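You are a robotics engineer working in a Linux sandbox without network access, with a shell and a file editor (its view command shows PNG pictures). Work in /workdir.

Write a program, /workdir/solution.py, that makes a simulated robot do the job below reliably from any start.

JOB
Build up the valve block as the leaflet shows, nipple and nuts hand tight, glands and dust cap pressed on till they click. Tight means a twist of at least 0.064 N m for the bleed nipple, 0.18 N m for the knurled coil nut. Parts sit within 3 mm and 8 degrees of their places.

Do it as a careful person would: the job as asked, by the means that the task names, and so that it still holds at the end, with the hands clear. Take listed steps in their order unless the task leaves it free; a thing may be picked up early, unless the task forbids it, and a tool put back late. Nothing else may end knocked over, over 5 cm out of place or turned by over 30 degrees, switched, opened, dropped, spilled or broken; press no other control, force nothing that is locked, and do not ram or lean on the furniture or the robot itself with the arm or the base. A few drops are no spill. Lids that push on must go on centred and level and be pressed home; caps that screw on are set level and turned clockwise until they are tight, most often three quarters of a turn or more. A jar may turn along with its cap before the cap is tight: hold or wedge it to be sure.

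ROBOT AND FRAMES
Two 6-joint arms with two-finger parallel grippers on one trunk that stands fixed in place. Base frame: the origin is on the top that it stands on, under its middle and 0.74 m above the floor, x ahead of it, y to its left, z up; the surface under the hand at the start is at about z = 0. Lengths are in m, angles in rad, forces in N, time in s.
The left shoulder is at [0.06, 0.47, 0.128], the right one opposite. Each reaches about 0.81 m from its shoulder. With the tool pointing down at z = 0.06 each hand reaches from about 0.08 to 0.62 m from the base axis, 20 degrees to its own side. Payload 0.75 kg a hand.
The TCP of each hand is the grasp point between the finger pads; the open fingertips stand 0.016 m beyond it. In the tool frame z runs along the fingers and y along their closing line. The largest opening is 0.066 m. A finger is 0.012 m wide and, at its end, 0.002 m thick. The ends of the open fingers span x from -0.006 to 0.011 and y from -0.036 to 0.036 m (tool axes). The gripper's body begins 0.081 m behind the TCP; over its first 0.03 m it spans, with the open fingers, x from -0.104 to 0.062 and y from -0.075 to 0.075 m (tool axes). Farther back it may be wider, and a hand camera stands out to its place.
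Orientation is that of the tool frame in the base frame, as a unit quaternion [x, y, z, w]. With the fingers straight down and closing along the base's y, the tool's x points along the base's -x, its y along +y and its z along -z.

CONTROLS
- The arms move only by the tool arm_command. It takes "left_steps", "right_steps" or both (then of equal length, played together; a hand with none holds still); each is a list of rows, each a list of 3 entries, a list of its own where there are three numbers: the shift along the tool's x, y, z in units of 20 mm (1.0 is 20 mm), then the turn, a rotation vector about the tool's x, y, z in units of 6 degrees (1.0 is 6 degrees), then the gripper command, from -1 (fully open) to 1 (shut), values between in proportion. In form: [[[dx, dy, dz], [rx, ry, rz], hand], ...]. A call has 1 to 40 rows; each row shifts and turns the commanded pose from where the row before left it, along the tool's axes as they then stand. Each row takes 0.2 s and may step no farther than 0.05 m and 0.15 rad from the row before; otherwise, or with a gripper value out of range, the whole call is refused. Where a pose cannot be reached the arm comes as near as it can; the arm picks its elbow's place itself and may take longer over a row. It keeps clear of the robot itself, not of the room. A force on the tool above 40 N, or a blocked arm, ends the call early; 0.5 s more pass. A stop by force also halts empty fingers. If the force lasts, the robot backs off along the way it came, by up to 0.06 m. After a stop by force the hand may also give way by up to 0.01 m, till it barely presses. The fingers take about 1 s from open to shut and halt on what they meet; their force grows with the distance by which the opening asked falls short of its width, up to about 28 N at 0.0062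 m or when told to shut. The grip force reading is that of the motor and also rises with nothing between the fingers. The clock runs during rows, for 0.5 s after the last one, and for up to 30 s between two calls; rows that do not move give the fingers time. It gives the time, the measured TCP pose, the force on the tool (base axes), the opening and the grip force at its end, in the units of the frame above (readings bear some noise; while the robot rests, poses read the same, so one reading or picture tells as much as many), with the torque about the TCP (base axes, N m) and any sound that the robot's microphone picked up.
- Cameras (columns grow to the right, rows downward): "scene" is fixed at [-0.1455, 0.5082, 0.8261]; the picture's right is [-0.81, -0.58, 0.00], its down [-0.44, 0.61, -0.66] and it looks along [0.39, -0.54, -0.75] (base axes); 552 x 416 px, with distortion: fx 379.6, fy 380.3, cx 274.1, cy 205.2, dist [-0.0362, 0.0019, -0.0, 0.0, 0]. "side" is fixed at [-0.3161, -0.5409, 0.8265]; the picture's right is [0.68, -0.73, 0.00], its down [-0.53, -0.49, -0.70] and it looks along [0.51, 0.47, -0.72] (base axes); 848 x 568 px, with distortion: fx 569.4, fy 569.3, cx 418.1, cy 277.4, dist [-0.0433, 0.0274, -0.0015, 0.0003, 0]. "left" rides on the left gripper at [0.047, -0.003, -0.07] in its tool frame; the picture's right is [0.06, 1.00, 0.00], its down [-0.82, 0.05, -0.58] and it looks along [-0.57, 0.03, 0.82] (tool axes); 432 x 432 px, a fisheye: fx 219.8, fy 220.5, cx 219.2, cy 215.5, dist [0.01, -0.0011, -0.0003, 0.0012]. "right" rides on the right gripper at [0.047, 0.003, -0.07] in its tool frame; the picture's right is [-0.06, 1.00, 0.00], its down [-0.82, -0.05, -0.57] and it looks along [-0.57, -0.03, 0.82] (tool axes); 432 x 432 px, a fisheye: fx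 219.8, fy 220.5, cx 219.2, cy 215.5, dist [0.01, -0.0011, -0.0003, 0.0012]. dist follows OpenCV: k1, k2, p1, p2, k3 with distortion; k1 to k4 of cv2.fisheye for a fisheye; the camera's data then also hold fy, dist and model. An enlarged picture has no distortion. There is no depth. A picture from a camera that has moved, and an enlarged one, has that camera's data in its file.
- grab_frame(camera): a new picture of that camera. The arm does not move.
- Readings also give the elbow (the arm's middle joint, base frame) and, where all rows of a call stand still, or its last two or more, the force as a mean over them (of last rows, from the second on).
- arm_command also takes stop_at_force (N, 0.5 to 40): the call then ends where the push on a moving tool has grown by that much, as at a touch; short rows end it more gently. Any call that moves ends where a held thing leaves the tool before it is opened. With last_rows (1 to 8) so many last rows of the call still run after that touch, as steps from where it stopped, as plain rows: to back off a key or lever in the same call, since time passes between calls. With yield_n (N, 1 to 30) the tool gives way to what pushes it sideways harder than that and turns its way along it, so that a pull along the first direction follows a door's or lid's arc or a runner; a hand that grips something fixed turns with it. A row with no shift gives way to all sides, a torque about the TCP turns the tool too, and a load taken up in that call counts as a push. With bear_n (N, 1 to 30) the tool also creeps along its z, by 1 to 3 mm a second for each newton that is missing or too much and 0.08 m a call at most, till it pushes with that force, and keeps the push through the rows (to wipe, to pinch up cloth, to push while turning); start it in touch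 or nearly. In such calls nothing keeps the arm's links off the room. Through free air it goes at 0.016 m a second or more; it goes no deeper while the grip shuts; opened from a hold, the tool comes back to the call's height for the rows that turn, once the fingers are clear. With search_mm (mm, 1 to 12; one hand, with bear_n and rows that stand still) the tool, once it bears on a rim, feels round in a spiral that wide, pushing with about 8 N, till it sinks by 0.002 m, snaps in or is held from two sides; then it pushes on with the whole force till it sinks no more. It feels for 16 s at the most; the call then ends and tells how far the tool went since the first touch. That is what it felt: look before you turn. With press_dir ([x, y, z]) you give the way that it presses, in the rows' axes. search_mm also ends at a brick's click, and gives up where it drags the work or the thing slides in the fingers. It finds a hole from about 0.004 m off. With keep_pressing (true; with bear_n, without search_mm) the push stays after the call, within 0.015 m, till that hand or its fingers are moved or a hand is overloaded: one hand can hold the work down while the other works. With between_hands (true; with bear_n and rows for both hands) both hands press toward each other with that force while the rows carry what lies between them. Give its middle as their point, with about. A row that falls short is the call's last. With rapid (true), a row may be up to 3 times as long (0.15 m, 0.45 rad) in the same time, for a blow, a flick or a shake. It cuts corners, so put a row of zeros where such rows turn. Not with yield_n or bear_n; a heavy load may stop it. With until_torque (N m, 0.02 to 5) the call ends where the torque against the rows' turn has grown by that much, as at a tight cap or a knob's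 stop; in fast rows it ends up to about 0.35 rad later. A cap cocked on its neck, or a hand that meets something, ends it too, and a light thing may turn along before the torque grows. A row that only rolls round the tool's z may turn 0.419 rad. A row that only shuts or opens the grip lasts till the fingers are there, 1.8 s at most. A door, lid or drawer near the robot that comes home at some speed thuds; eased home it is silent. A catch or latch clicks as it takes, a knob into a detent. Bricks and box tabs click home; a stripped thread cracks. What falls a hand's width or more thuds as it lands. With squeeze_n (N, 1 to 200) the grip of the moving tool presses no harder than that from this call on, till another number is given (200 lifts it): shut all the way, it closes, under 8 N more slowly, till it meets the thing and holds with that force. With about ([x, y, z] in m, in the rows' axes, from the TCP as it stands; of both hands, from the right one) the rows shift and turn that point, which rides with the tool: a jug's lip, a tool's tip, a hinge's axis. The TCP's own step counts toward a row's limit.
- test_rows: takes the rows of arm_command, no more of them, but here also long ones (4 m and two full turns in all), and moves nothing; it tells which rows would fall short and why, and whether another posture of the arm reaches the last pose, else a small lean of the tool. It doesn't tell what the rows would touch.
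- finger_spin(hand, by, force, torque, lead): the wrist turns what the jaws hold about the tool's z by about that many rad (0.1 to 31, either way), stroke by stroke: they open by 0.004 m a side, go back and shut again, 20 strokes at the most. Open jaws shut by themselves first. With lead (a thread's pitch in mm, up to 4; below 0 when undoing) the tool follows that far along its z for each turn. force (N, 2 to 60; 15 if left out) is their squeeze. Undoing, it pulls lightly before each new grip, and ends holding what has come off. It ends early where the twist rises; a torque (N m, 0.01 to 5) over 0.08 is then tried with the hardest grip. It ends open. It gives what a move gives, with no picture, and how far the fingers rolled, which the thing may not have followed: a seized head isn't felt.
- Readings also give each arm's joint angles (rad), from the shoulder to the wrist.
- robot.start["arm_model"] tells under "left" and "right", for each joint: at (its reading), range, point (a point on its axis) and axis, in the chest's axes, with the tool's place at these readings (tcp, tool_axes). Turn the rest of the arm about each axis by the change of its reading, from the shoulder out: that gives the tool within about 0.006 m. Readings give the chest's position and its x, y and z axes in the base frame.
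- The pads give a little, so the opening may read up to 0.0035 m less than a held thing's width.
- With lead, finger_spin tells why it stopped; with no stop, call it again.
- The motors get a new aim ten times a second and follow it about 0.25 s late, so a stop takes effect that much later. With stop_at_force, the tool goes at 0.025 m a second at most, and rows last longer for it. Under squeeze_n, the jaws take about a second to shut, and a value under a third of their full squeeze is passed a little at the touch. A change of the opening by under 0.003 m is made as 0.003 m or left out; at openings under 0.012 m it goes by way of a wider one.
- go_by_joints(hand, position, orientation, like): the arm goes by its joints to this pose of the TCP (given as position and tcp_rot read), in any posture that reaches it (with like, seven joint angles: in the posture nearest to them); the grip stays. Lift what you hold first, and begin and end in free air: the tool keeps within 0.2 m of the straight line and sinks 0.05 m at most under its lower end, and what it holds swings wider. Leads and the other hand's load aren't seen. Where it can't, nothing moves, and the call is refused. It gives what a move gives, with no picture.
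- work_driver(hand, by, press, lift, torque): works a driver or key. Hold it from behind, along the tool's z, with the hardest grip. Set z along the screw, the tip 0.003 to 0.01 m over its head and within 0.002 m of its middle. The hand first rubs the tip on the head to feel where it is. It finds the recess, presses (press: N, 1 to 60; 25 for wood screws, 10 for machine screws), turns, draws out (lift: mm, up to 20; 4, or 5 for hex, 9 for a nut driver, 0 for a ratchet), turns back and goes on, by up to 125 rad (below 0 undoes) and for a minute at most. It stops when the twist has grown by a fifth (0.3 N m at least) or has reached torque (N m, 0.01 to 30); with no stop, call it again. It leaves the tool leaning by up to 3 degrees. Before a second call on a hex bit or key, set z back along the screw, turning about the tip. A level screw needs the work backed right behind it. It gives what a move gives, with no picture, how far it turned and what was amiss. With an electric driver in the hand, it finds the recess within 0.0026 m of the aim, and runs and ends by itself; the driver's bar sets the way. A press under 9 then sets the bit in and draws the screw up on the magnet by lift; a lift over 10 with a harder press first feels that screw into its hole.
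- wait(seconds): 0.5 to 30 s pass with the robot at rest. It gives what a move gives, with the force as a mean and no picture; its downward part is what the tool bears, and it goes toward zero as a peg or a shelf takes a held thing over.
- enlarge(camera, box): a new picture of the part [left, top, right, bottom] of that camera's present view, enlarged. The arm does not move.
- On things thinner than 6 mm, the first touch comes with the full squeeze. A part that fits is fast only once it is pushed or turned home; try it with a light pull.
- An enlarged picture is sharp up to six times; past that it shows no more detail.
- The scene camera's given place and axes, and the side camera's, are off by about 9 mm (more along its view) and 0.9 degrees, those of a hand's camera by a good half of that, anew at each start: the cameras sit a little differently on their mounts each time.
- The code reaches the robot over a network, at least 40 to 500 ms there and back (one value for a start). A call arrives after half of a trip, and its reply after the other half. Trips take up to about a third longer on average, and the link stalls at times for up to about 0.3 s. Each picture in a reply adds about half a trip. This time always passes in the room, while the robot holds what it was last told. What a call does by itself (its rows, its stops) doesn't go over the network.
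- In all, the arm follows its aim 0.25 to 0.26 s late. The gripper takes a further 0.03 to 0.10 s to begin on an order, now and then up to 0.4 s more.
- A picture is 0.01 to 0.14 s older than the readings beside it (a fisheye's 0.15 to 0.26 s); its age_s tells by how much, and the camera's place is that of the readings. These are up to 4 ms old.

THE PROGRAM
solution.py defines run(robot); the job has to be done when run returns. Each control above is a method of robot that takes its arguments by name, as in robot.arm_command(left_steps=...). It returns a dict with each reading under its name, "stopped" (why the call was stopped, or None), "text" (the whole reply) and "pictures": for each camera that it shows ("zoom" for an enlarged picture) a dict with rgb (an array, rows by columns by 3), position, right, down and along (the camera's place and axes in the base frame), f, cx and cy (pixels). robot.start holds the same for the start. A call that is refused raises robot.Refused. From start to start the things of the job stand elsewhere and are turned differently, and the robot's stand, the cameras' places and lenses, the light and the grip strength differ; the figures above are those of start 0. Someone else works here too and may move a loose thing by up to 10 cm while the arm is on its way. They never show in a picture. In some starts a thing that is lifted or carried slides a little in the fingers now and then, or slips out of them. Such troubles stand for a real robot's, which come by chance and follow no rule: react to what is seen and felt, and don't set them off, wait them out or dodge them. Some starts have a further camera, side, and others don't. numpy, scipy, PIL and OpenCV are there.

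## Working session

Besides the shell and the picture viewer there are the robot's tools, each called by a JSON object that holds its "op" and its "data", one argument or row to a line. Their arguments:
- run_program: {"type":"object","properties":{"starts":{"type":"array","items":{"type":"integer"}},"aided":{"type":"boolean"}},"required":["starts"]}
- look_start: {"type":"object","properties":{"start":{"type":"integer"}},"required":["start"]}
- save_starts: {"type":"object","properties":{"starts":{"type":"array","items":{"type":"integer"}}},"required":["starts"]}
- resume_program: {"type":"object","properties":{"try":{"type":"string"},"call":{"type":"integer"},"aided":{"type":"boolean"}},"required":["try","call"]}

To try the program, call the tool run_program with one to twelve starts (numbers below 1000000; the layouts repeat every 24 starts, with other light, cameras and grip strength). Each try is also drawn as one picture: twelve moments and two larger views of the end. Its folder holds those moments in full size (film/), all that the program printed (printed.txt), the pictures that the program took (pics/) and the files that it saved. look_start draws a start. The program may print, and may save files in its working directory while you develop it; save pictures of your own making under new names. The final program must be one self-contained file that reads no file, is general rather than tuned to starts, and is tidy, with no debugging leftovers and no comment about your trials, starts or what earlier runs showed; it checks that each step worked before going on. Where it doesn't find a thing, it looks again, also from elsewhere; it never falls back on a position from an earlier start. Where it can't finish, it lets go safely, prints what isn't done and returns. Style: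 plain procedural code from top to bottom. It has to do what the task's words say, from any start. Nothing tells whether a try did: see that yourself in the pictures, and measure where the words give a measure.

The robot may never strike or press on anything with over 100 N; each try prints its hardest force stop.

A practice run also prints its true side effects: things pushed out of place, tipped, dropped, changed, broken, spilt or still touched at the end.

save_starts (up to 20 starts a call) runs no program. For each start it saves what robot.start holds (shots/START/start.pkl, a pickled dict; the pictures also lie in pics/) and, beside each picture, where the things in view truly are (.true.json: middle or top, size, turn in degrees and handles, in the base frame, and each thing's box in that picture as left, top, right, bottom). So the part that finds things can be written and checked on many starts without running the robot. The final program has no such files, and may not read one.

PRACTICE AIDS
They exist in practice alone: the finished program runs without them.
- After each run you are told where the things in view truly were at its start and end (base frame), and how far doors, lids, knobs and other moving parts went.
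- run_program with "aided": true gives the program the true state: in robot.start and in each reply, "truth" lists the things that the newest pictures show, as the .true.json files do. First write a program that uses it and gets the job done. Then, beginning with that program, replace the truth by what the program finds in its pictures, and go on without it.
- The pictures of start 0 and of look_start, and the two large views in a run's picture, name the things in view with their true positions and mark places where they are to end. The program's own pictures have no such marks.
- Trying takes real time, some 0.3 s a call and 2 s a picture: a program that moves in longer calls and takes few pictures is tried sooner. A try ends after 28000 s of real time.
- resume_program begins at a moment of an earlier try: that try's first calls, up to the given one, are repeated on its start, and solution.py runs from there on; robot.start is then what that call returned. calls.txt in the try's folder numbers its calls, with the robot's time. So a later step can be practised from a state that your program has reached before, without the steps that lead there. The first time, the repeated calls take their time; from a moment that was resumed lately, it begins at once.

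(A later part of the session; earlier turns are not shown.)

```bash
cd /workdir; cat src/e_block.py src/f_parts.py
```

```text
# ---------------------------------------------------------------- the block and the calibration

FREE = (0.1, 0.1, 0.1, 1, 1, 1)
LEVEL = [(1, 0, 0), (0, 1, 0)]


def search_block(picture):
    """Looks for the block anywhere in the picture. Gives its pose in the camera's frame and the agreement."""
    step, corner, size, rim = 0.002, (-0.05, -0.25), 250, 60
    view = top_view(picture, picture['soft'], BLOCK_TOP, corner, (size, size), step)
    maps = [np.pad(m, rim) for m in edge_maps(view, 12.0, 4)]
    points, directions = block_model(np.array([0, 0, 1.0]))
    flat = points[:, 2] < BLOCK_TOP + MM
    guesses = []
    for yaw in np.radians(np.arange(0, 360, 4)):
        cells = np.round((points[flat] @ rot_z(yaw).T)[:, :2] / step).astype(int) + rim
        bins = direction_bins(directions[flat] @ rot_z(yaw + np.pi / 2).T)
        match = sum(maps[k][v:v + size, u:u + size] for (u, v), k in zip(cells, bins))
        v, u = np.unravel_index(match.argmax(), match.shape)
        guesses.append((match.max(), upright([corner[0] + u * step, corner[1] + v * step, 0], yaw)))
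    guesses.sort(key=lambda guess: -guess[0])
    fits = [fit(picture, inverse(picture['pose']) @ pose, block_model, FREE, (12, 10, 8, 6, 4, 3, 2, 2))
            for _, pose in guesses[:8]]
    return max(fits, key=lambda result: result[1])


def calibrate():
    """Finds the block's pose, the joints' offsets and the cameras' seats that explain all views of the block."""
    doubt = np.r_[1, 1, 10, ([0.03, 0.01, 0.01, 0.06, 0.03, 0.04] + [0.006] * 3 + [0.008] * 3) * 2]
    middle = upright([0, 0, 0.06])

    def misfit(values):
        WORLD['block'] = upright([values[0], values[1], 0], values[2])
        ARM['left']['error'], ARM['right']['error'] = values[3:15], values[15:]
        gaps = [pose_gap(true_tool(hand, q) @ true_mount(hand) @ seen @ middle, WORLD['block'] @ middle)
                for hand, q, seen in WORLD['views']]
        gaps = np.array(gaps) / ([0.0003] * 3 + [0.0025] * 3)
        return np.r_[values / doubt, gaps.ravel()]

    values = np.r_[WORLD['block'][:2, 3], yaw_of(WORLD['block']), ARM['left']['error'], ARM['right']['error']]
    for _ in range(3):
        now = misfit(values)
        jacobian = np.array([misfit(values + change) - now for change in np.eye(27) * 1e-6]).T / 1e-6
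        values = values - np.linalg.lstsq(jacobian, now, rcond=None)[0]
    return np.abs(misfit(values)[27:]).reshape(-1, 6).max(axis=1)


def view_block(robot, hand, anywhere):
    """Photographs the block and calibrates anew. Tells whether the block was seen."""
    if anywhere:
        picture = photograph(robot, hand, [65, 0, 365, 300])
        seen, share = search_block(picture)
    else:
        corners = [(x * BLOCK_HALF[0], y * BLOCK_HALF[1], BLOCK_TOP) for x in (-1, 1) for y in (-1, 1)]
        picture = photograph_around(robot, hand, apply(WORLD['block'], corners), 0.015)
        seen = slid(picture, inverse(picture['pose']) @ WORLD['block'], block_model, 50, LEVEL)
        seen, share = fit(picture, seen, block_model, FREE, (10, 8, 6, 4, 3, 2, 2))
    if share < 0.65:
        return False
    if not WORLD['views']:
        WORLD['block'] = picture['pose'] @ seen
    WORLD['views'].append((hand, picture['q'], seen))
    misfits = calibrate()
    if misfits.max() > 6 and len(misfits) > 2:
        del WORLD['views'][misfits.argmax()]
        calibrate()
    return True


def calibrate_hand(robot, hand):
    make_way(robot, hand)
    side = ARM[hand]['side']
    for x, y in ((0.2, 0.05), (0.25, 0.08), (0.17, 0.1), (0.3, 0.1), (0.22, 0.15)):
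        travel(robot, hand, frame(tool_axes(0), [x, y * side, 0.23]))
        if view_block(robot, hand, True):
            break
    else:
        raise Trouble('the valve block was not found')
    middle = apply(WORLD['block'], [0, 0, 0.06])
    heading = bearing(hand, middle)
    things, points = standing_things(), hand_points(FULLY_OPEN)
    for roll, inward, sideways in ((2.4, 0.15, 0), (1.6, 0.55, 0), (0.8, 0.25, 0.4), (0, 0.05, 0), (-0.5, 0.5, 0),
                                   (-1.2, 0.2, -0.3), (-2.3, 0.2, 0.1), (-1.5, 0.45, 0.3), (0.3, 0.3, -0.3)):
        lean = rot(rot_z(heading) @ [sideways * -side, -inward, 0])
        for outward in np.arange(0, 0.08, 0.01):
            axes = lean @ tool_axes(heading + roll * side)
            pose = within_reach(hand, frame(axes, middle + axes @ [-0.02, 0, -0.115] + [outward, 0, outward / 3]))
            if clearance(apply(pose, points), things) > 0.025:
                travel(robot, hand, pose)
                view_block(robot, hand, False)
                break
    if sum(view[0] == hand for view in WORLD['views']) < 5:
        raise Trouble('the %s camera could not be calibrated on the block' % hand)


# ---------------------------------------------------------------- finding the parts

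STANDING = (0.02, 0.02, 0.002, 0.003, 0.003, 0.15)
RACK_TOP = 0.0305
TABLE = (np.array([-0.13, -0.48]), (400, 640))      # the corner and the size in cells of the area that is searched
CELL = 0.0015

# The face that shows from above: its inner and outer radius and its height in mm, its colour and
# the least match that counts. The parts that are easiest to tell come first.
FACES = {'gland': (6.4, 18.5, 17, 'red', 0.55), 'seal': (9.2, 13.5, 5, 'green', 0.5),
         'coil': (9, 18.3, 40, 'black', 0.5), 'cap': (0, 6.8, 13, 'orange', 0.4),
         'nut': (0, 12.3, 22, 'brass', 0.72), 'piston': (6, 14.3, 18, 'brass', 0.5),
         'plunger': (0, 4.6, 46, 'steel', 0.5), 'nipple': (3.5, 7.2, 21, 'brass', 0.3)}


def extent(kind, pose):
    radius, height = np.max(KINDS[kind]['outline'], axis=0) * MM
    radius = 0.03 if kind == 'coil' else radius
    return apply(pose, np.vstack([circle(0, 0, z, radius, 12)[0] for z in (0, height)]))


def edge_match(picture, pose, edges):
    """Gives how clearly the picture shows these edges of a thing at this pose in the camera's frame."""
    pixels, normals = edge_normals(picture, pose, *edges)
    there = unhidden(picture, pixels)
    maps = edges_of(picture)
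    return sum(maps[k][v, u] for (u, v), k in zip(np.round(pixels[there]).astype(int), direction_bins(normals[there])))


def best_turn(picture, kind, seen):
    """Turns a nipple or a coil about its axis to where its hexagon, or its connector and label, match best."""
    def match(pose):
        eye = inverse(pose)[:3, 3]
        edges = edge_match(picture, pose, visible(key_edges(kind, eye), eye, posts_of(kind)))
        if kind == 'nipple':
            return edges
        wall = np.vstack([circle(0, 0, z, 0.019, 72)[0] for z in (0.006, 0.013, 0.02)])
        wall = wall[(wall[:, :2] @ eye[:2] > 0.019 * 0.028)]
        label = wall[wall[:, 1] < -0.019 * np.cos(LABEL)]
        yellow = share_of(picture, 'yellow', apply(picture['pose'] @ pose, label))
        grey = share_of(picture, 'grey', apply(picture['pose'] @ pose, circle(0, 0.024, 0.036, 0.003, 8)[0]))
        return edges / 24 * (0.4 + 0.6 * grey) + 2 * (yellow - 0.3) * len(label) / (len(wall) + 20)
    turns = np.radians(np.arange(-30, 30, 2) if kind == 'nipple' else np.arange(0, 360, 1.5))
    return max((seen @ upright([0, 0, 0], turn) for turn in turns), key=match)


def measure(picture, kind, foot, yaw, reach):
    """Fits a standing part near foot. Gives its pose and the share of its edges that agree."""
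    sunk = RACK_TOP - MM - foot[2] if kind in ('plunger', 'nipple') and foot[2] > 0.005 else -1.0
    seen = inverse(picture['pose']) @ upright(foot, yaw)
    seen = slid(picture, seen, part_model(kind, sunk, False), reach, LEVEL)
    seen, share = fit(picture, seen, part_model(kind, sunk, False), STANDING, (5, 3, 2, 2))
    if kind in ('nipple', 'coil'):
        seen = slid(picture, best_turn(picture, kind, seen), part_model(kind, sunk), 12, LEVEL)
        seen, share = fit(picture, seen, part_model(kind, sunk), STANDING, (4, 3, 2, 2))
    return picture['pose'] @ seen, share


def colours_of(picture):
    """Sorts the pixels by the colours that occur on the table."""
    if 'colours' not in picture:
        hue, depth, light = cv2.split(cv2.cvtColor(cv2.GaussianBlur(picture['rgb'], (0, 0), 0.7), cv2.COLOR_RGB2HSV))
        blue = (hue > 95) & (hue < 120) & (depth > 45)
        picture['colours'] = dict(
            blue=blue, red=((hue < 8) | (hue > 172)) & (depth > 70), green=(hue > 50) & (hue < 88) & (depth > 70),
            orange=(hue > 7) & (hue < 16) & (depth > 150), black=(light < 120) & (depth < 60) | (light < 35),
            brass=(hue > 14) & (hue < 40) & (depth > 40) | (light > 235) & (depth < 50),
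            steel=(depth < 50) & (light > 80), grey=depth < 55, yellow=(hue > 17) & (hue < 42) & (depth > 80),
            wood=(hue > 10) & (hue < 24) & (depth > 70))
    return picture['colours']


def face_match(picture, kind, foot_height):
    """Gives for each cell of the table how well the picture shows the top face of such a part there."""
    inner, outer, height = np.array(FACES[kind][:3]) * MM
    where = (foot_height + height, TABLE[0], TABLE[1], CELL)
    layers = np.dstack([colours_of(picture)[FACES[kind][3]], picture['fingers'] == 0]).astype(np.float32)
    colour, seen = cv2.split(top_view(picture, layers, *where))
    view = top_view(picture, picture['soft'], *where)
    slope = (cv2.Sobel(view, cv2.CV_32F, 1, 0) + 1j * cv2.Sobel(view, cv2.CV_32F, 0, 1)) / 8
    edges = (slope ** 2).sum(axis=2) / ((np.abs(slope) ** 2).sum(axis=2) + 60)
    x, y = np.meshgrid(*[np.arange(-15, 16) * CELL] * 2)
    radius, across = np.hypot(x, y), np.exp(2j * np.arctan2(y, x))
    face = (radius >= inner) & (radius <= outer)
    rims = sum(np.exp(-((radius - rim) / CELL) ** 2) for rim in (inner, outer) if rim)
    rims = rims / rims.sum() * across
    roundness = cv2.filter2D(edges.real, -1, rims.real) + cv2.filter2D(edges.imag, -1, rims.imag)
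    seen = cv2.filter2D(seen, -1, face / face.sum()) > 0.95
    return np.where(seen, np.maximum(roundness, 0) * cv2.filter2D(colour, -1, face / face.sum()), -1)


def share_of(picture, colour, points):
    """Gives the share of these points that show in this colour."""
    pixels = project(picture, apply(inverse(picture['pose']), points.reshape(-1, 3)))
    u, v = np.round(pixels[unhidden(picture, pixels)]).astype(int).T
    return colours_of(picture)[colour][v, u].sum() / max(len(u), 1)


def open_table(place):
    """Tells whether a place lies beside the block and the leaflet."""
    local = apply(inverse(WORLD['block']), place)
    x, y, _ = apply(inverse(WORLD['leaflet']), local)
    return (abs(local[0]) > 0.119 or abs(local[1]) > 0.052) and (abs(x) > 0.21 or y < 0)


def find_standing(pictures, kind, count):
    """Adds up to count standing parts of this kind to the loose parts, the best matches first."""
    rest = size_of(kind, 'rest')
    matches = np.array([face_match(picture, kind, rest) for picture in pictures])
    nearby = np.array([cv2.dilate(match, np.ones((3, 3))) for match in matches])
    second, best = np.sort(nearby, axis=0)[-2:]
    both = (2 * best + np.where(second < 0, 0.6 * best, second)) / 3 + 0.1 * matches.max(axis=0)
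    peaks = np.argwhere((both == cv2.dilate(both, np.ones((15, 15)))) & (both > FACES[kind][4]))
    for v, u in sorted(peaks, key=lambda peak: -both[tuple(peak)]):
        foot = np.r_[TABLE[0] + np.array([u, v]) * CELL, rest]
        clearest = [pictures[i] for i in np.argsort(-nearby[:, v, u])[:2]]
        taken = any(np.linalg.norm(foot[:2] - part['foot'][:2]) < 0.02 for part in WORLD['parts'])
        racked = share_of(clearest[0], 'wood', circle(*foot[:2], RACK_TOP, 0.016)[0]) > 0.5
        if count == 0 or taken or not open_table(foot) or kind in ('plunger', 'nipple') and not racked:
            continue
        pose, share = max((measure(picture, kind, foot, 0.0, 4) for picture in clearest), key=lambda result: result[1])
        note('candidate', kind=kind, foot=foot, match=both[v, u], share=share)
        if share > 0.35:
            WORLD['parts'].append(dict(kind=kind, foot=np.r_[pose[:2, 3], rest], yaw=yaw_of(pose)))
            if rest:
                WORLD['racks'].append((*pose[:2, 3], min(RACK_TOP, rest + 0.018), 0.036))
            count -= 1


def find_leaflet(pictures):
    """Finds the leaflet's lower edge: a long strip behind the block in which no picture shows the table."""
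    corner, size, step = np.array([-0.35, -0.6]), (250, 300), 0.004
    layers = [np.dstack([p['fingers'] == 0, colours_of(p)['blue'] & (p['fingers'] == 0)]) for p in pictures]
    seen, bare = cv2.split(np.max([top_view(picture, layer.astype(np.float32), 0, corner, size, step)
                                   for picture, layer in zip(pictures, layers)], axis=0))
    cells = np.stack(np.meshgrid(np.arange(size[0]), np.arange(size[1]), 0), axis=-1)[:, :, 0] * step + [*corner, 0]
    x, y, _ = np.moveaxis(apply(inverse(WORLD['block']), cells), -1, 0)
    behind = (abs(x) < 0.2) & (y > 0.1) & (y < 0.35)
    guesses = []
    for yaw in yaw_of(WORLD['block']) + np.radians(np.arange(-36, 37, 2)):
        x, y, _ = np.moveaxis((cells[:121, :121] - cells[60, 60]) @ rot_z(yaw), -1, 0)
        paper = (abs(x) < 0.21) & (y > 0) & (y < 0.03)
        rim = (abs(x) < 0.23) & (y > -0.02) & (y < 0.03) & ~paper
        match = cv2.filter2D(seen - 2 * bare, -1, paper / paper.sum() - rim / rim.sum()) * behind
        guesses.append((match.max(), upright(cells[np.unravel_index(match.argmax(), match.shape)], yaw)))
    match, pose = max(guesses, key=lambda guess: guess[0])
    note('leaflet', match=match, pose=inverse(WORLD['block']) @ pose)
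    if match > 1:
        WORLD['leaflet'] = inverse(WORLD['block']) @ pose


def survey_pictures(robot, hand):
    """Photographs the table on this hand's side from six places."""
    make_way(robot, hand)
    side, middle = ARM[hand]['side'], WORLD['block'][0, 3]
    pictures = []
    for y, x in ((0.12, 0.14), (0.12, 0), (0.13, -0.13), (0.27, -0.13), (0.3, -0.03), (0.29, 0.14)):
        spot = [middle + x, y * side]
        travel(robot, hand, viewpoint(hand, spot, 0.31, 0.03, 0.0), opening=FULLY_OPEN)
        pictures.append(photograph(robot, hand, [100, 0, 340, 240]))
        note('survey', picture=pictures[-1], hand=hand)
    return pictures


def find_all(pictures):
    find_leaflet(pictures)
    WORLD['parts'] = []
    for kind in FACES:
        done = sum(fitted == kind for fitted, _ in WORLD['fitted'])
        find_standing(pictures, kind, len(KINDS[kind]['places']) - done)


def survey(robot):
    """Looks over the whole table with both hands and notes anew what stands on it."""
    hands = sorted(HANDS, key=lambda hand: hand != WORLD['busy'])
    find_all([picture for hand in hands for picture in survey_pictures(robot, hand)])
    note('found', parts=[dict(p) for p in WORLD['parts']])
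```

```bash
cd /workdir; cat src/g_handle.py
```

```text
# ---------------------------------------------------------------- taking a part

SPARE = 0.012       # how much wider than a part the jaws open
LEANS = (0, 0.12, -0.12, 0.25, -0.25, 0.38, -0.38)
FIRST_TURN = 1.3    # how far a threaded part is turned before it is first let go


def size_of(kind, name):
    return KINDS[kind][name] * MM


def height_of(kind):
    return KINDS[kind]['outline'][-1][1] * MM


def grasp_pose(kind, foot, yaw, lean):
    axes = tool_axes(yaw, lean)
    return frame(axes, foot + [0, 0, size_of(kind, 'tips') + 0.004 * abs(lean)] - axes @ PAD)


def spot_of(place, height):
    return apply(WORLD['block'], [*place, height])


def hover_height(kind):
    """Gives the height at which a part waits over its place, clear of a plunger in the tube."""
    return size_of(kind, 'mouth') + (0.016 if kind in ('seal', 'coil', 'nut') else 0.009)


def grasp_yaws(part):
    if part['kind'] == 'nipple':
        return part['yaw'] + np.pi / 2 + np.arange(6) * np.pi / 3
    if part['kind'] == 'coil':
        return part['yaw'] + np.radians([s * 90 + d for s in (-1, 1) for d in range(-30, 31, 10)])
    return np.radians(np.arange(0, 360, 15))


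def choices_for(part, place, hand, lean):
    """Gives the ways in which a hand can take a part and fit it at this lean, each with its cost."""
    kind = part['kind']
    points = hand_points(size_of(kind, 'width') + SPARE)
    around_part, around_place = standing_things([part.get('place')], part), standing_things([place], part)
    raised = part['foot'][2] > 0.005
    if raised:
        around_part = around_part[around_part[:, 2] > RACK_TOP]
    hover, seat = spot_of(place, hover_height(kind)), spot_of(place, size_of(kind, 'seat'))

    def cost(low, high, yaw, things):
        pose = grasp_pose(kind, low, yaw, lean)
        if min(reach_left(hand, pose), reach_left(hand, grasp_pose(kind, high, yaw, lean))) < 0:
            return np.inf
        room = clearance(apply(pose, points), things, 'place' in part or low is seat)
        return discomfort(room) + 0.05 * abs(roll_of(hand, pose))

    def cost_of_fitting(yaw):
        if kind not in THREADS:
            return cost(seat, hover, yaw, around_place)
        if wrap(yaw - bearing(hand, seat)) - FIRST_TURN < -np.pi:
            return np.inf
        return max(cost(seat, hover, yaw - turn, around_place) for turn in np.linspace(0, FIRST_TURN, 4))

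    taking = [(cost(part['foot'], part['foot'] + [0, 0, 0.04], yaw, around_part), yaw) for yaw in grasp_yaws(part)]
    taking = [choice for choice in taking if choice[0] < np.inf]
    if kind == 'coil':
        turn = yaw_of(WORLD['block']) - part['yaw']
        pairs = [(a, (cost_of_fitting(a[1] + turn), a[1] + turn)) for a in taking]
    else:
        fitting = [(cost_of_fitting(yaw), yaw) for yaw in np.radians(np.arange(0, 360, 15)) if taking]
        pairs = [(a, b) for a in taking for b in fitting]
    return [dict(part=part, hand=hand, lean=lean, take=take, put=put,
                 cost=4 * abs(lean) + cost_a + cost_b + 0.5 * (WORLD['busy'] != hand)
                 + 0.05 * abs(wrap(take - bearing(hand, part['foot'])) - wrap(put - bearing(hand, seat))))
            for (cost_a, take), (cost_b, put) in pairs if cost_b < np.inf]


def plan(robot, parts, place, hands=HANDS):
    """Chooses a part, the hand, its lean and its yaws for taking and for fitting, and clears that hand's way."""
    choices = [how for part in parts for hand in hands for lean in LEANS for how in choices_for(part, place, hand, lean)]
    choices.sort(key=lambda how: how['cost'])
    for hand in dict.fromkeys(how['hand'] for how in choices):
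        make_way(robot, hand)
        tested = {}
        for how in choices:
            if how['hand'] != hand or len(tested) > 150:
                continue
            kind = how['part']['kind']
            for foot, yaw in ((how['part']['foot'], how['take']), (spot_of(place, size_of(kind, 'seat')), how['put'])):
                key = (*foot, yaw, how['lean'])
                if key not in tested:
                    tested[key] = allowed(robot, hand, grasp_pose(kind, foot, yaw, how['lean']))
                if not tested[key]:
                    break
            else:
                note('plan', kind=kind, **{k: v for k, v in how.items() if k != 'part'})
                return how
    raise Trouble('it is out of reach')


def look_at_part(robot, hand, part, yaw):
    """Measures a part where it stands."""
    kind = part['kind']
    travel(robot, hand, viewpoint(hand, part['foot'], 0.213 + max(0, part['foot'][2] - 0.04), 0.03, yaw),
           opening=size_of(kind, 'width') + SPARE)
    picture = photograph_around(robot, hand, extent(kind, upright(part['foot'])), 0.016)
    pose, share = measure(picture, kind, part['foot'], part['yaw'], 90)
    note('look', kind=kind, pose=pose, share=share, picture=picture, foot=part['foot'])
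    if share < 0.2:
        raise Trouble('it is not where it was')
    part['foot'], part['yaw'] = np.r_[pose[:2, 3], part['foot'][2]], yaw_of(pose)


def reach_down(robot, hand, kind, grasp, depth, point=PAD):
    """Brings the open fingers down round a part from depth above the grasp."""
    above = within_reach(hand, shifted(grasp, [0, 0, depth + 0.008]))
    travel(robot, hand, above, opening=size_of(kind, 'width') + SPARE)
    settle(robot, hand, joints_for(hand, above), point, 0.0015, 0.002, 2)
    go(robot, hand, grasp, 0.005)
    note('down', miss=miss_of(hand, joints_for(hand, grasp), point))
    creep(robot, hand, joints_for(hand, grasp), point, 0.002, 0.0015)
    note('down', miss=miss_of(hand, joints_for(hand, grasp), point))


def shut_on(robot, hand, kind):
    width = set_fingers(robot, hand, 0, squeeze_n=KINDS[kind]['squeeze'])
    if not -0.0065 < width - size_of(kind, 'width') < 0.003:
        raise Trouble('the fingers missed it')


def rise(robot, hand, by, pace=0.006):
    go(robot, hand, within_reach(hand, shifted(true_tool(hand), [0, 0, by])), pace)


def grip(robot, how):
    """Grips a part. Gives its pose in the tool's frame."""
    hand, part = how['hand'], how['part']
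    kind = part['kind']
    reach_down(robot, hand, kind, grasp_pose(kind, part['foot'], how['take'], how['lean']),
               height_of(kind) - size_of(kind, 'tips'))
    shut_on(robot, hand, kind)
    held = inverse(true_tool(hand)) @ upright(part['foot'], part['yaw'])
    held[1, 3] -= apply(held, [0, 0, size_of(kind, 'tips')])[1]
    note('grip', kind=kind, width=ARM[hand]['reply'][hand + '_opening'], held=held)
    return held


def let_go(robot, hand, kind):
    ease(robot, hand)
    set_fingers(robot, hand, size_of(kind, 'width') + SPARE)
    rise(robot, hand, height_of(kind) - size_of(kind, 'tips') + 0.01)


def put_back(robot, how, held):
    """Sets the held part down where it was taken."""
    hand, part = how['hand'], how['part']
    grasp = grasp_pose(part['kind'], part['foot'], how['take'], how['lean'])
    grasp = shifted(grasp, part['foot'] - (grasp @ held)[:3, 3])
    above = within_reach(hand, shifted(grasp, [0, 0, 0.03 if part['foot'][2] > 0.005 else 0.012]))
    travel(robot, hand, above, size_of(part['kind'], 'tips'))
    settle(robot, hand, joints_for(hand, above), held[:3, 3], 0.001, 0.002, 6)
    go(robot, hand, grasp, 0.004)
    let_go(robot, hand, part['kind'])


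# ---------------------------------------------------------------- fitting a part

def look_at_held(robot, hand, kind, held):
    """Measures the part in the fingers. Gives its pose in the tool's frame."""
    picture = photograph_around(robot, hand, extent(kind, true_tool(hand) @ held), 0.006)
    lens = inverse(true_mount(hand))
    pinch = upright([0, 0, size_of(kind, 'tips')], -yaw_of(np.diag([-1, 1, -1]) @ held[:3, :3]))
    whole = part_model(kind)

    def model(eye):
        points, directions = whole(apply(pinch, eye))
        return apply(inverse(pinch), points), directions @ pinch[:3, :3]

    expected = lens @ held @ pinch
    seen = slid(picture, expected, model, 25, LEVEL)
    seen, share = fit(picture, seen, model, (0.002, 0.001, 0.0005, 0.01, 0.03, 0.03), (6, 4, 3, 2, 2), expected)
    now = inverse(lens) @ seen @ inverse(pinch)
    note('held', kind=kind, before=held, now=now, share=share, picture=picture, pose=true_tool(hand) @ now,
         change=inverse(expected) @ seen, hand=hand, mount=true_mount(hand))
    return now


def picture_of_block(robot, hand, place, more):
    corners = [(place[0] + x, y, BLOCK_TOP) for x in (-0.05, 0.05) for y in (-0.05, 0.05)]
    return photograph_around(robot, hand, np.vstack([apply(WORLD['block'], corners), more]), 0.02)


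def block_in(picture, cover):
    """Gives the block's pose as it shows in this picture, past the thing that the points of cover enclose."""
    picture = dict(picture, fingers=picture['fingers'].copy())
    pixels = project(picture, apply(inverse(picture['pose']), cover))
    cv2.fillConvexPoly(picture['fingers'], cv2.convexHull(pixels.astype(np.int32)), 1)
    seen, share = fit(picture, inverse(picture['pose']) @ WORLD['block'], block_model,
                      (0.001, 0.001, 0.0005, 0.003, 0.003, 0.004), (5, 4, 3, 2, 2))
    note('block', share=share, picture=picture, pose=picture['pose'] @ seen,
         change=inverse(WORLD['block']) @ picture['pose'] @ seen)
    return picture['pose'] @ seen if share > 0.5 else WORLD['block']


def foot_height(hand, held):
    return (true_tool(hand) @ held)[2, 3]


def enter(robot, hand, kind, held, goal):
    """Sets the held part's foot over the pose goal and lowers it by the shoulder alone, so that it keeps its line."""
    arm, foot = ARM[hand], held[:3, 3]
    over = swung_to(hand, joints_for(hand, goal @ inverse(held), arm['q']), foot, hover_height(kind))
    shiver(robot, hand, over, np.ones(6))
    settle(robot, hand, over, foot, 0.0025, 0.003)
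    for allowed_miss, heights in ((0.0004, [0.003]), (0.0006, [-0.004, -0.007, -0.01])):
        take_aim(robot, hand, foot, goal[:3, 3], allowed_miss)
        start, level = arm['q'], foot_height(hand, held)
        rest = arm['aim'].copy()
        rest[1] = start[1] - sag(hand, start)[1] + SLIDING[1]
        for height in goal[2, 3] + np.array(heights):
            if height < level:
                levels = np.linspace(level, height, 2 + int((level - height) / 0.002))[1:]
                play(robot, hand, [rest + swung_to(hand, start, foot, level) - start for level in levels])
                level = height
            note('enter', gap=(true_tool(hand) @ held)[:3, 3] - goal[:3, 3])
            if foot_height(hand, held) < goal[2, 3] - 0.003:
                return True
    return False


def lower(robot, hand, held, goal, height):
    """Moves the held part's foot straight down to this height. Gives how far it stays above it."""
    go(robot, hand, shifted(goal, [0, 0, height - goal[2, 3]]) @ inverse(held), 0.004)
    note('lower', to=height, gap=(true_tool(hand) @ held)[:3, 3] - np.r_[goal[:2, 3], 0])
    return foot_height(hand, held) - height


def slide_home(robot, hand, kind, held, goal):
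    """Lowers a part that has entered its place. Tells whether it got to its seat."""
    seat = size_of(kind, 'seat') + (0.002 if kind in ('plunger', 'seal') + CLICKING else 0)
    start = foot_height(hand, held)
    for height in np.linspace(start, seat, 2 + int(abs(start - seat) / 0.014))[1:]:
        if lower(robot, hand, held, goal, height) > 0.004 and not WORLD['clicked']:
            bear_down(robot, hand, 5)
            if foot_height(hand, held) > height + 0.004:
                return False
    if kind in CLICKING:
        set_fingers(robot, hand, 0, squeeze_n=200)
        for force in (8, 14, 20, 26):
            if not WORLD['clicked']:
                bear_down(robot, hand, force)
        WORLD['fast'] = WORLD['clicked']
    return True


def swing(robot, hand, pose, centre, angle, pitch=0.0, push=0.0):
    """Turns the tool from pose about the upright through centre, following a thread. Gives the last pose."""
    way, q = [], ARM[hand]['q']
    count = int(abs(angle) / 0.13) + 1
    for _ in range(count):
        pose = shifted(turned(pose, centre, angle / count), [0, 0, pitch * MM * angle / count / (2 * np.pi)])
        q = joints_for(hand, pose, q)
        way.append(q)
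    follow(robot, hand, way, push)
    return pose


def start_thread(robot, hand, kind, held, goal):
    """Gives a threaded part its first turn. Tells whether it then holds against a light pull."""
    swing(robot, hand, true_tool(hand), goal[:3, 3], -FIRST_TURN, THREADS[kind]['pitch'], 2)
    low = foot_height(hand, held)
    bear_down(robot, hand, -4)
    note('pull', low=low, z=foot_height(hand, held))
    WORLD['turned'] = FIRST_TURN
    return foot_height(hand, held) < low + 0.003


def put_in(robot, how, place, held):
    """Carries the held part over its place and sets it in, with a few tries."""
    hand, kind = how['hand'], how['part']['kind']
    hover = grasp_pose(kind, spot_of(place, hover_height(kind)), how['put'], how['lean'])
    travel(robot, hand, hover, size_of(kind, 'tips'))
    for aside in ((0, 0), (0, 0), (0.8, 0), (-0.8, 0), (0, 0.8), (0, -0.8)):
        held = look_at_held(robot, hand, kind, held)
        block = block_in(picture_of_block(robot, hand, place, spot_of(place, 0)), extent(kind, true_tool(hand) @ held))
        mouth = apply(block, [*(place + np.array(aside) * MM), size_of(kind, 'mouth')])
        goal = upright(mouth, yaw_of(block) if kind == 'coil' else yaw_of(hover @ held))
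        WORLD['clicked'] = False
        entered = enter(robot, hand, kind, held, goal)
        if start_thread(robot, hand, kind, held, goal) if kind in THREADS else (
                entered and slide_home(robot, hand, kind, held, goal)):
            let_go(robot, hand, kind)
            return
        go(robot, hand, shifted(true_tool(hand), [0, 0, hover_height(kind) - foot_height(hand, held)]), 0.005)
        go(robot, hand, hover, 0.005)
    put_back(robot, how, held)
    raise Trouble('it would not go in')


def fetch(robot, kind, place):
    """Takes a loose part of this kind and puts it in its place."""
    loose = [part for part in WORLD['parts'] if part['kind'] == kind]
    if not loose:
        raise Trouble('none was found')
    how = plan(robot, loose, place)
    look_at_part(robot, how['hand'], how['part'], how['take'])
    how = plan(robot, [how['part']], place, [how['hand']])
    held = grip(robot, how)
    WORLD['parts'] = [other for other in WORLD['parts'] if other is not how['part']]
    rise(robot, how['hand'], 0.03)
    put_in(robot, how, place, held)


def seat_again(robot, kind, place, seen):
    """Grips a part that is in its place but not home, turns it true and presses it down."""
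    part = dict(kind=kind, foot=seen[:3, 3], yaw=yaw_of(seen), place=place)
    how = plan(robot, [part], place)
    hand, held = how['hand'], grip(robot, how)
    if kind == 'coil':
        turn = wrap(how['put'] - bearing(hand, part['foot'])) - wrap(how['take'] - bearing(hand, part['foot']))
        swing(robot, hand, true_tool(hand), part['foot'], turn)
    WORLD['clicked'] = False
    slide_home(robot, hand, kind, held, upright(part['foot'], yaw_of(WORLD['block']) if kind == 'coil' else part['yaw']))
    bear_down(robot, hand, 10)
    let_go(robot, hand, kind)


# ---------------------------------------------------------------- screwing

AXLE = np.array([0.002, 0, PAD[2]])     # where a screw's axis lies between the fingertips
SPARE_TURNING = 0.008


def screwing_pose(hand, kind, centre, roll):
    axes = tool_axes(bearing(hand, centre) + roll)
    return frame(axes, np.r_[centre[:2], THREADS[kind]['tips'] * MM] - axes @ AXLE)


def free_arc(hand, kind, place):
    """Gives the longest range of rolls in which the hand can turn round a threaded part."""
    things, points = standing_things([place]), hand_points(size_of(kind, 'width') + SPARE_TURNING)
    best, first = (0, 0), None
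    for roll in np.arange(-2.6, 2.61, 0.1):
        pose = screwing_pose(hand, kind, spot_of(place, 0), roll)
        if reach_left(hand, shifted(pose, [0, 0, 0.02])) < 0 or clearance(apply(pose, points), things, True) < 0.002:
            first = None
            continue
        first = roll if first is None else first
        best = max(best, (first, roll), key=lambda arc: arc[1] - arc[0])
    return best


def screwing_hand(kind, place):
    def liking(hand):
        low, high = free_arc(hand, kind, place)
        return high - low + (hand == WORLD['busy'])
    return max(HANDS, key=liking)


def tighten(robot, hand, kind, place, seen):
    """Screws a started part down, stroke by stroke, till the wrist feels that it is tight."""
    arm, thread, centre = ARM[hand], THREADS[kind], seen[:3, 3]
    low, high = free_arc(hand, kind, place)
    roll = high - (high + bearing(hand, centre) - yaw_of(seen) - np.pi / 2) % thread['flats']
    note('arc', low=low, high=high, roll=roll)
    reach_down(robot, hand, kind, screwing_pose(hand, kind, centre, roll),
               centre[2] + height_of(kind) - thread['tips'] * MM, AXLE)
    running, hits = [0.04], 0
    for _ in range(60):
        shut_on(robot, hand, kind)
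        pose = true_tool(hand)
        while roll > low + 0.01 and hits < 3:
            step = min(roll - low, 0.05 if hits else np.clip(thread['turn'] - WORLD['turned'], 0.125, 2.1))
            pose = swing(robot, hand, pose, centre, -step, thread['pitch'])
            roll, WORLD['turned'] = roll - step, WORLD['turned'] + step
            running.append(arm['reply'][hand + '_wrist_torque'][2])
            hits = hits + 1 if running[-1] - np.median(running) > thread['twist'] else 0
            note('twist', turned=WORLD['turned'], twist=running[-1], z=apply(true_tool(hand), AXLE)[2])
        ease(robot, hand)
        set_fingers(robot, hand, size_of(kind, 'width') + SPARE_TURNING)
        if hits >= 3 or WORLD['turned'] > thread['turn'] + 16:
            break
        back = (high - roll) // thread['flats'] * thread['flats']
        pose = swing(robot, hand, screwing_pose(hand, kind, centre, roll), centre, back)
        creep(robot, hand, joints_for(hand, pose, arm['q']), AXLE, 0.002, 0.002)
        roll += back
    rise(robot, hand, 0.025)
    WORLD['fast'] = hits >= 3
```

```bash
cd /workdir; cat src/h_check.py; cat dev/wrap.py dev/exp6.py dev/show.py dev/embed.py dev/fake.py dev/sub.py dev/mont.py dev/stat.py
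```

```text
# ---------------------------------------------------------------- checking a place

def face_points(kind):
    inner, outer, height = np.array(FACES[kind][:3]) * MM
    return np.vstack([circle(0, 0, height, inner + share * (outer - inner), 20)[0] for share in (0.35, 0.55, 0.75)])


def measure_in_place(picture, block, kind, place):
    """Looks for a part on the axis of its place. Gives its pose in the block's frame, or None."""
    lens = inverse(picture['pose']) @ block
    rim = {'piston': BLOCK_TOP, 'gland': BLOCK_TOP, 'nipple': BLOCK_TOP, 'plunger': TUBE_TOP}.get(kind, 0)

    def match(height):
        pose = lens @ upright([*place, height])
        edges = part_model(kind, rim - height, False)(inverse(pose)[:3, 3])
        colour = share_of(picture, FACES[kind][3], apply(block, face_points(kind) + [*place, height]))
        return edge_match(picture, pose, edges) / len(edges[0]) * (0.5 + colour)

    height = max(np.arange(KINDS[kind]['seat'] - 3, KINDS[kind]['mouth'] + 2, 0.7) * MM, key=match)
    seen = lens @ upright([*place, height])
    if kind in ('nipple', 'coil'):
        seen = best_turn(picture, kind, seen)
    seen, share = fit(picture, seen, part_model(kind, rim - height), (0.0002, 0.0002, 0.003, 0.002, 0.002, 0.15),
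                      (5, 3, 2, 2))
    colour = share_of(picture, FACES[kind][3], apply(picture['pose'] @ seen, face_points(kind)))
    note('seen', kind=kind, place=place, share=share, colour=colour, match=match(height), local=inverse(lens) @ seen)
    return inverse(lens) @ seen if colour > 0.5 and match(height) > 0.4 else None


def inspect(robot, hand, kind, place):
    """Looks at a place on the block. Gives the block's pose and that of the part in it, if there is one."""
    make_way(robot, hand)
    foot = spot_of(place, size_of(kind, 'seat'))
    travel(robot, hand, viewpoint(hand, foot, max(0.213, foot[2] + height_of(kind) + 0.11), 0.07), opening=FULLY_OPEN)
    cover = extent(kind, upright(foot))
    picture = picture_of_block(robot, hand, place, cover)
    block = block_in(picture, cover)
    note('after', kind=kind, place=place, picture=picture, block=block)
    return block, measure_in_place(picture, block, kind, place)


def is_home(kind, seen, slack):
    square = kind != 'coil' or abs(yaw_of(seen)) < np.radians(4.5)
    fast = WORLD['fast'] or kind not in (*THREADS, *CLICKING)
    return square and fast and seen[2, 3] < size_of(kind, 'seat') + slack


# ---------------------------------------------------------------- the job

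def come_free(robot):
    """Opens the working hand and lifts it."""
    hand = WORLD['busy']
    ease(robot, hand)
    set_fingers(robot, hand, ARM[hand]['reply'][hand + '_opening'] + SPARE)
    rise(robot, hand, 0.03)


def assemble(robot, kind, place):
    """Fits a part, looks whether it is home and goes on from what is seen till it is."""
    seen, slack, WORLD['fast'] = None, 0.0035, False
    for _ in range(7):
        try:
            if seen is None:
                WORLD['fast'], WORLD['turned'] = False, 0.0
                fetch(robot, kind, place)
            elif kind in THREADS:
                tighten(robot, WORLD['busy'], kind, place, block @ seen)
                slack = 0.005
            else:
                seat_again(robot, kind, place, block @ seen)
                slack = 0.005
        except Trouble as trouble:
            print('%s: %s' % (kind, trouble))
            note('trouble', kind=kind, why=str(trouble)); checkpoint('trouble')
            come_free(robot)
        hand = screwing_hand(kind, place) if kind in THREADS and not WORLD['fast'] else WORLD['busy']
        block, seen = inspect(robot, hand, kind, place)
        if seen is None:
            survey(robot)
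            if not any(part['kind'] == kind for part in WORLD['parts']):
                break
        elif is_home(kind, seen, slack):
            WORLD['fitted'].append((kind, place))
            checkpoint(kind)
            return
    raise Trouble('the %s could not be fitted' % kind)
import pickle, time, traceback
np.set_printoptions(precision=2, suppress=True, linewidth=200)
LOG = []
def slim(p): return {k: v for k, v in p.items() if k not in ('soft', 'edges', 'fingers', 'colours')}
def note(what, **k):
    if 'picture' in k: k['picture'] = slim(k['picture'])
    LOG.append(dict(what=what, call=CALLS[0], fitted=list(WORLD.get('fitted', [])), **k))
CALLS = [0]
class Spy:
    def __init__(s, r): s.r = r; s.start = r.start; s.Refused = r.Refused
    def __getattr__(s, name):
        def f(**k):
            try: out = getattr(s.r, name)(**k)
            except s.Refused as e:
                LOG.append(dict(what='refused', name=name, args=k, text=str(e), call=CALLS[0])); raise
            CALLS[0] += 1
            LOG.append(dict(what='call', name=name, call=CALLS[0], args={a: (len(b) if a.endswith('steps') else b) for a, b in k.items()}, out=out,
                            aim={h: ARM[h]['aim'] for h in ARM}))
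            return out
        return f
def checkpoint(tag):
    LOG.append(dict(what='state', tag=tag, call=CALLS[0], state=pickle.dumps(({h: {k: v for k, v in a.items() if k != 'lens'} for h, a in ARM.items()}, WORLD))))
def dump(robot):
    pickle.dump(dict(log=LOG, start=robot.start), open('log.pkl', 'wb'))
def restore(robot):
    import base64, zlib
    S=pickle.loads(zlib.decompress(base64.b85decode(STATES)))
    def gap(s):
        if 'left_joint angles' in robot.start: return sum(np.abs(np.array(robot.start[h+'_joint angles'])[JOINTS]-s[0][h]['q']).sum() for h in HANDS)
        C=camera_pose(robot.start['pictures']['zoom']); ARM.update(s[0])
        return min(np.abs(forward(h,s[0][h]['q'])[0]@s[0][h]['mount']-C).sum() for h in HANDS)
    A,W,X=min(S,key=gap); ARM.update(A); WORLD.update(W)
    for h in HANDS: ARM[h]['lens']['rgb']=np.zeros((432,432,3),np.uint8)
    return X
def truth_near(reply,place,name):
    c=[t for t in reply.get('truth') or [] if name in t['name'] and np.hypot(t['centre'][0]-place[0],t['centre'][1]-place[1])<.02]
    return c[0] if c else None
def run(robot):
    robot=Spy(robot); learn_arms(robot.start); WORLD.update(parts=[],racks=[],fitted=[],views=[],clicked=False,leaflet=upright([0,.13,0]))
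    try:
        for hand in HANDS: fix_aim(robot,hand)
        WORLD['busy']='right'
        for hand in HANDS: calibrate_hand(robot,hand)
        survey(robot); checkpoint('survey')
        if len(WORLD['parts'])!=18: print(len(WORLD['parts']),'parts')
        failed=[]
        for kind in KINDS:
            for place in KINDS[kind]['places']:
                if place in failed and kind in('cap','gland','nut'): continue
                try: assemble(robot,kind,place)
                except Trouble as e: print(CALLS[0],e); failed.append(place); checkpoint('failed')
        for place in TUBES: inspect(robot,WORLD['busy'],'coil',place)
        park(robot,WORLD['busy'])
    except Exception: print(traceback.format_exc()[-500:])
    finally: dump(robot)
import pickle,sys,re,glob
for f in sorted(glob.glob('/workdir/src/*.py')): exec(open(f).read())
np.set_printoptions(precision=1,suppress=True,linewidth=220)
def load(run):
    D=pickle.load(open(f'/workdir/runs/{run}/log.pkl','rb')); learn_arms(D['start']); return D
NAMES={'piston':'piston','piston gland':'gland','bleed nipple':'nipple','dust cap':'cap','valve plunger':'plunger','coil seal':'seal','solenoid coil':'coil','knurled coil nut':'nut'}
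def note(*a,**k): pass
def state_at(D,call):
    l=[l for l in D['log'] if l['what']=='state' and l['call']>=call]; l=l[0] if l else [l for l in D['log'] if l['what']=='state'][-1]
    A,W=pickle.loads(l['state']); WORLD.clear(); WORLD.update(W)
    for h in A: ARM[h].update(A[h])
def full(D,l):
    """a logged picture with its layers"""
    p=dict(l['picture']); c=[c for c in D['log'] if c['what']=='call' and c['call']<=l['call']]
    hand=[x for x in c if x['name']=='enlarge'][-1]['args']['camera']; gap=[x for x in c if hand+'_opening' in x['out']][-1]['out'][hand+'_opening']
    p['soft']=cv2.GaussianBlur(np.sqrt(p['rgb'].astype(np.float32))*16,(0,0),0.9); p['fingers']=np.zeros(p['rgb'].shape[:2],np.uint8)
    for side in (1,-1):
        px=np.clip(project(p,apply(inverse(true_mount(hand)),finger_outline(gap)*[1,side,1])),-9000,9000); cv2.fillConvexPoly(p['fingers'],cv2.convexHull(px.astype(np.int32)),1)
    return p
def truths(D,a,b):
    T=[]
    for l in D['log'][::-1]:
        if l['what']=='call' and a<=l['call']<=b:
            for t in l['out'].get('truth') or []:
                if t['name'] in NAMES and all(np.linalg.norm(np.array(t['centre'])-u['centre'])>.004 for u in T): T.append(dict(t,kind=NAMES[t['name']]))
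    return T
def extra(t):
    keep=[l for l in t.split('\n') if l and not re.match(r'(clock|left_|right_|chest|left joints allow|right joints allow)',l)]
    return ' | '.join(keep)
def show(run,verbose=False,a=0,b=9999):
    D=load(run); last=None
    for l in D['log']:
        w=l['what']
        if w=='call' and l['name'] not in('enlarge','test_rows'):
            o=l['out']; h=l['args'].get('hand') or [k for k in l['args'] if k.endswith('steps')][0][:-6] if l['name']!='wait' else 'left'; last=(o,h)
        if not a<=l['call']<=b: continue
        if w=='call':
            if l['name'] in('enlarge','test_rows'): continue
            x=extra(o['text'])
            if verbose: print(l['call'],'%.0f'%o['clock'],l['name'][:3],list(l['args'].values()) if l['name']=='arm_command' else '',np.array(o[h+'_position'])*1000,np.array(o[h+'_force']),'%.2f'%o[h+'_wrist_torque'][2],'%.1f %.0f'%(o[h+'_opening']*1000,o[h+'_finger_force']),x)
            elif x: print(l['call'],l['name'],x)
        elif w in('survey','state','shiver','found','after') or w=='twist' and not verbose: 
            if w=='state': print(l['call'],'---',l['tag'])
        else:
            s=[]
            for k,v in l.items():
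                if k in('what','call','fitted','picture','sunk','before','now','foot','mount','hand') or k=='pose' and w!='look' and w!='check': continue
                if isinstance(v,np.ndarray) and v.shape==(4,4): v=np.r_[v[:3,3]*1000,np.degrees(rotvec(v[:3,:3]))] if k!='held' else v[:3,3]*1000
                elif isinstance(v,np.ndarray): v=v*1000
                elif isinstance(v,float): v='%.1f'%(v*1000) if k in('width','to','z','low') else '%.2f'%v
                s.append('%s=%s'%(k,v))
            if w in('lower','bear','enter') and last: s.append('F=%s'%np.array(last[0][last[1]+'_force']))
            print(l['call'],w,*s)
if __name__=='__main__':
    a=sys.argv[1:]; show(a[0],len(a)>1 and a[1]=='v',*map(int,a[2:]))
"""append checkpoints to solution.py: embed.py run:call ..."""
import pickle,sys,base64,zlib
S=[]
for a in sys.argv[1:]:
    run,call=a.split(':'); D=pickle.load(open(f'/workdir/runs/{run}/log.pkl','rb'))
    l=[l for l in D['log'] if l['what']=='state' and l['call']==int(call)][-1]
    A,W=pickle.loads(l['state'])
    for h in A:
        if 'lens' not in A[h]: A[h]['lens']={k:v for k,v in D['start']['pictures'][h].items() if k!='rgb'}
        A[h]['lens'].pop('rgb',None)
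        A[h]['reply']={k:v for k,v in A[h]['reply'].items() if k not in('pictures','truth')}; A[h]['sounds']=''
    S.append((A,W,l.get('extra')))
open('/workdir/solution.py','a').write('\nSTATES=%r\n'%base64.b85encode(zlib.compress(pickle.dumps(S))))
"""kinematic stand-in, to catch slips of the pen before a try"""
import pickle,sys,json,glob,time
exec(open('/workdir/solution.py').read())
class Fake:
    class Refused(Exception): pass
    def __init__(s,n):
        s.start=pickle.load(open(f'/workdir/shots/{n}/start.pkl','rb')); s.t=0; s.open={h:.066 for h in HANDS}; s.T={}; s.q={}; s.w=.012
        s.start['truth']=[t for f in glob.glob(f'/workdir/shots/{n}/pics/*.true.json') for t in (lambda d:d if isinstance(d,list) else d['things'])(json.load(open(f)))]
        nut=[t for t in s.start['truth'] if 'nut' in t['name']][0]; s.start['truth']+=[dict(nut,centre=[nut['centre'][0]+dx,np.sign(nut['centre'][1])*y,0]) for dx,y in((-.05,.15),(-.06,.29))]
    def reply(s):
        o=dict(stopped=None,text='heard: snap',clock=s.t,truth=s.start['truth'])
        for h in HANDS:
            q=s.q.get(h,ARM[h]['zero']); q=q+(sag(h,q)-ARM[h]['drift'])*(h in s.q); T=forward(h,q)[0]
            o.update({h+'_position':T[:3,3].tolist(),h+'_tcp_rot':Rotation.from_matrix(T[:3,:3]).as_quat(),h+'_joint angles':np.insert(q,2,0).tolist(),h+'_opening':s.open[h],h+'_force':[0,0,0],h+'_wrist_torque':[0,0,.4*(WORLD.get('turned',0)>(38 if s.w<.02 else 20))]})
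        return o
    def go_by_joints(s,hand,position,orientation,like=None):
        s.T[hand]=frame(Rotation.from_quat(orientation).as_matrix(),position); s.q[hand]=backward(hand,s.T[hand],ARM[hand]['q']); s.t+=1.2; return s.reply()
    def arm_command(s,**k):
        for h in HANDS:
            for d,r,g in k.get(h+'_steps',[]):
                assert np.linalg.norm(d)*.02<=.05 and (np.linalg.norm(r)*np.radians(6)<=.15 or np.hypot(r[0],r[1])==0),(d,r)
                s.T[h]=s.T[h]@frame(rot(np.array(r)*np.radians(6)),np.array(d)*.02); s.q[h]=backward(h,s.T[h],s.q[h]); s.t+=.2; s.open[h]=.033*(1-g) if g<1 else s.w
                q=s.q[h]
                if q[2]<.41 or (q<ARM[h]['limits'][:,0]).any() or (q>ARM[h]['limits'][:,1]).any(): print('LIMIT',h,q)
        s.t+=.7; return s.reply()
    def test_rows(s,**k): return dict(text='')
    def enlarge(s,camera,box):
        h=camera; q=s.q[h]+sag(h,s.q[h])-ARM[h]['drift']; C=forward(h,q)[0]@ARM[h]['mount']
        return dict(pictures=dict(zoom=dict(rgb=np.zeros((432,432,3),np.uint8),position=C[:3,3],right=C[:3,0],down=C[:3,1],along=C[:3,2],f=300,cx=216,cy=400)))
BL={0:(.181,-.017,-91),1:(.164,-.01,-90),2:(.155,-.007,-90),3:(.126,-.031,90),4:(.184,-.018,-90),5:(.133,-.026,89),6:(.165,.004,-90),7:(.188,.008,91),8:(.153,-.02,-89),9:(.17,-.011,-90),10:(.2,-.002,-90),11:(.197,-.016,-91),12:(.121,.014,90),13:(.173,-.017,-90)}
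def view_block(robot,hand,anywhere):
    b=BL[N]; WORLD['block']=upright([b[0],b[1],0],np.radians(b[2])); WORLD['views'].append((hand,0,0)); return True
_measure=measure
def measure(picture,kind,foot,yaw,*a):
    _measure(picture,kind,foot,yaw,*a); F.w=KINDS[kind]['width']*MM; return upright(foot,yaw),1
_held=look_at_held
def look_at_held(robot,hand,kind,held): _held(robot,hand,kind,held); return held
def dump(robot): pass
NAMES={'piston':'piston','piston gland':'gland','bleed nipple':'nipple','dust cap':'cap','valve plunger':'plunger','coil seal':'seal','solenoid coil':'coil','knurled coil nut':'nut'}
def find_all(pictures):
    WORLD['parts']=[]
    if N==10: WORLD['leaflet']=upright([-.12,.188,0],-.31)
    else: WORLD['leaflet']=upright([0,.21,0])
    for t in F.start['truth']:
        k=NAMES[t['name']]; foot=np.r_[t['centre'][:2],KINDS[k]['rest']*MM]
        if all(np.linalg.norm(p['foot'][:2]-foot[:2])>.02 for p in WORLD['parts']):
            WORLD['parts'].append(dict(kind=k,foot=foot,yaw=np.radians(t['yaw'])))
            if KINDS[k]['rest']: WORLD['racks'].append((*foot[:2],.03,.036))
_mip=measure_in_place; ONCE=set()
def measure_in_place(picture,block,kind,place):
    _mip(picture,block,kind,place); up=.006*((kind,N) not in ONCE); ONCE.add((kind,N)); return upright([*place,size_of(kind,'seat')+up],up*50)
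def start_thread(robot,hand,kind,held,goal,f=start_thread): f(robot,hand,kind,held,goal); return True
def checkpoint(t): pass
if __name__=='__main__':
  for N in map(int,sys.argv[1:]):
    LOG.clear(); WORLD.clear(); F=Fake(N); t=time.time(); run(F); print('start',N,'sim %.0f real %.0f'%(F.t,time.time()-t),'views',len(WORLD['views']))
    for l in LOG:
        if l['what']=='arc': print('     arc %.1f %.1f'%(l['low'],l['high']))
        if l['what']=='plan': print('  ',l['kind'],l['hand'],'%.2f lean %.2f take %.0f put %.0f'%(l['cost'],l['lean'],np.degrees(l['take']),np.degrees(l['put'])))
def sub(path,*pairs):
    s=open(path).read()
    for a,b in zip(pairs[::2],pairs[1::2]):
        assert s.count(a)==1,(path,a,s.count(a))
        s=s.replace(a,b)
    open(path,'w').write(s)
def cut(path,a,b,new):
    s=open(path).read(); i=s.index(a); j=s.index(b,i) if b else len(s)
    open(path,'w').write(s[:i]+new+s[j:])
import sys, cv2, numpy as np
def mont(files, cols, size=None, out='v/a.png'):
    ims=[cv2.imread(f) if isinstance(f,str) else f for f in files]
    if size is None: size=ims[0].shape[1]
    h=int(ims[0].shape[0]*size/ims[0].shape[1])
    ims=[cv2.resize(i,(size,h),interpolation=cv2.INTER_AREA) for i in ims]
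    for f,i in zip(files,ims):
        if isinstance(f,str): cv2.putText(i,f.split('/')[-1][:-4],(3,12),0,0.4,(0,255,255),1)
    while len(ims)%cols: ims.append(np.zeros_like(ims[0]))
    cv2.imwrite(out,np.vstack([np.hstack(ims[i:i+cols]) for i in range(0,len(ims),cols)]))
if __name__=='__main__':
    mont(sys.argv[3:],int(sys.argv[1]),int(sys.argv[2]))
from show import *
def lines(run):
    D=pickle.load(open(f'/workdir/runs/{run}/log.pkl','rb')); line=''; out=[]; tw=None
    for l in D['log']:
        w=l['what']
        if w=='plan': plan='%s l%+.2f c%.1f '%(l['hand'][0],l['lean'],l['cost'])
        elif w=='look': line+='[%d %s look%.2f d%.0f '%(l['call'],l['kind'],l['share'],np.linalg.norm(l['pose'][:2,3]-l['foot'][:2])*1000)
        elif w=='down': dn=l['miss']*1000
        elif w=='grip': line+=plan+'dn%.0f/%+.0f w%.0f '%(np.hypot(*dn[:2]),dn[2],l['width']*1000)
        elif w=='held': c=l['change']; line+='| h%.2f(%.0f,%.0f,%.0f) '%(l['share'],c[0,3]*1000,c[2,3]*1000,np.degrees(rotvec(c[:3,:3]))[1])
        elif w=='aim' and l['tries']>7: line+='a! '
        elif w=='enter': g=l['gap']*1000; line+='e%.1f/%+.0f '%(np.hypot(*g[:2]),g[2]) if g[2]<1.5 else ''
        elif w=='pull': line+='pull%+.1f '%((l['z']-l['low'])*1000)
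        elif w=='twist': tw=l
        elif w=='trouble': line+='TROUBLE@%d %s '%(l['call'],re.sub(r'stopped in row|\(.*?\)','',l['why'])[:32])
        elif w=='seen':
            if tw: line+='turned %.1f tw %.2f '%(tw['turned'],tw['twist']); tw=None
            line+='SEEN(m%.2f c%.1f dz%+.0f%s) '%(l['match'],l['colour'],l['local'][2,3]*1000-KINDS[l['kind']]['seat'],' y%+.0f'%np.degrees(yaw_of(l['local'])) if l['kind']=='coil' else '')
        elif w=='found': line+='SURVEY%d '%len(l['parts'])
        elif w=='call' and 'heard' in l['out']['text']: line+=re.search(r'heard: (.*)',l['out']['text']).group(1)+' '
        elif w=='state' and l['tag']!='trouble': out.append('%4d %s %s'%(l['call'],l['tag'],line)); line=''
    return out+[line]
if __name__=='__main__':
    pat=sys.argv[1]
    for r in sys.argv[2:]:
        for x in lines(r):
            if re.search(pat,x): print(r[9:],x)
```

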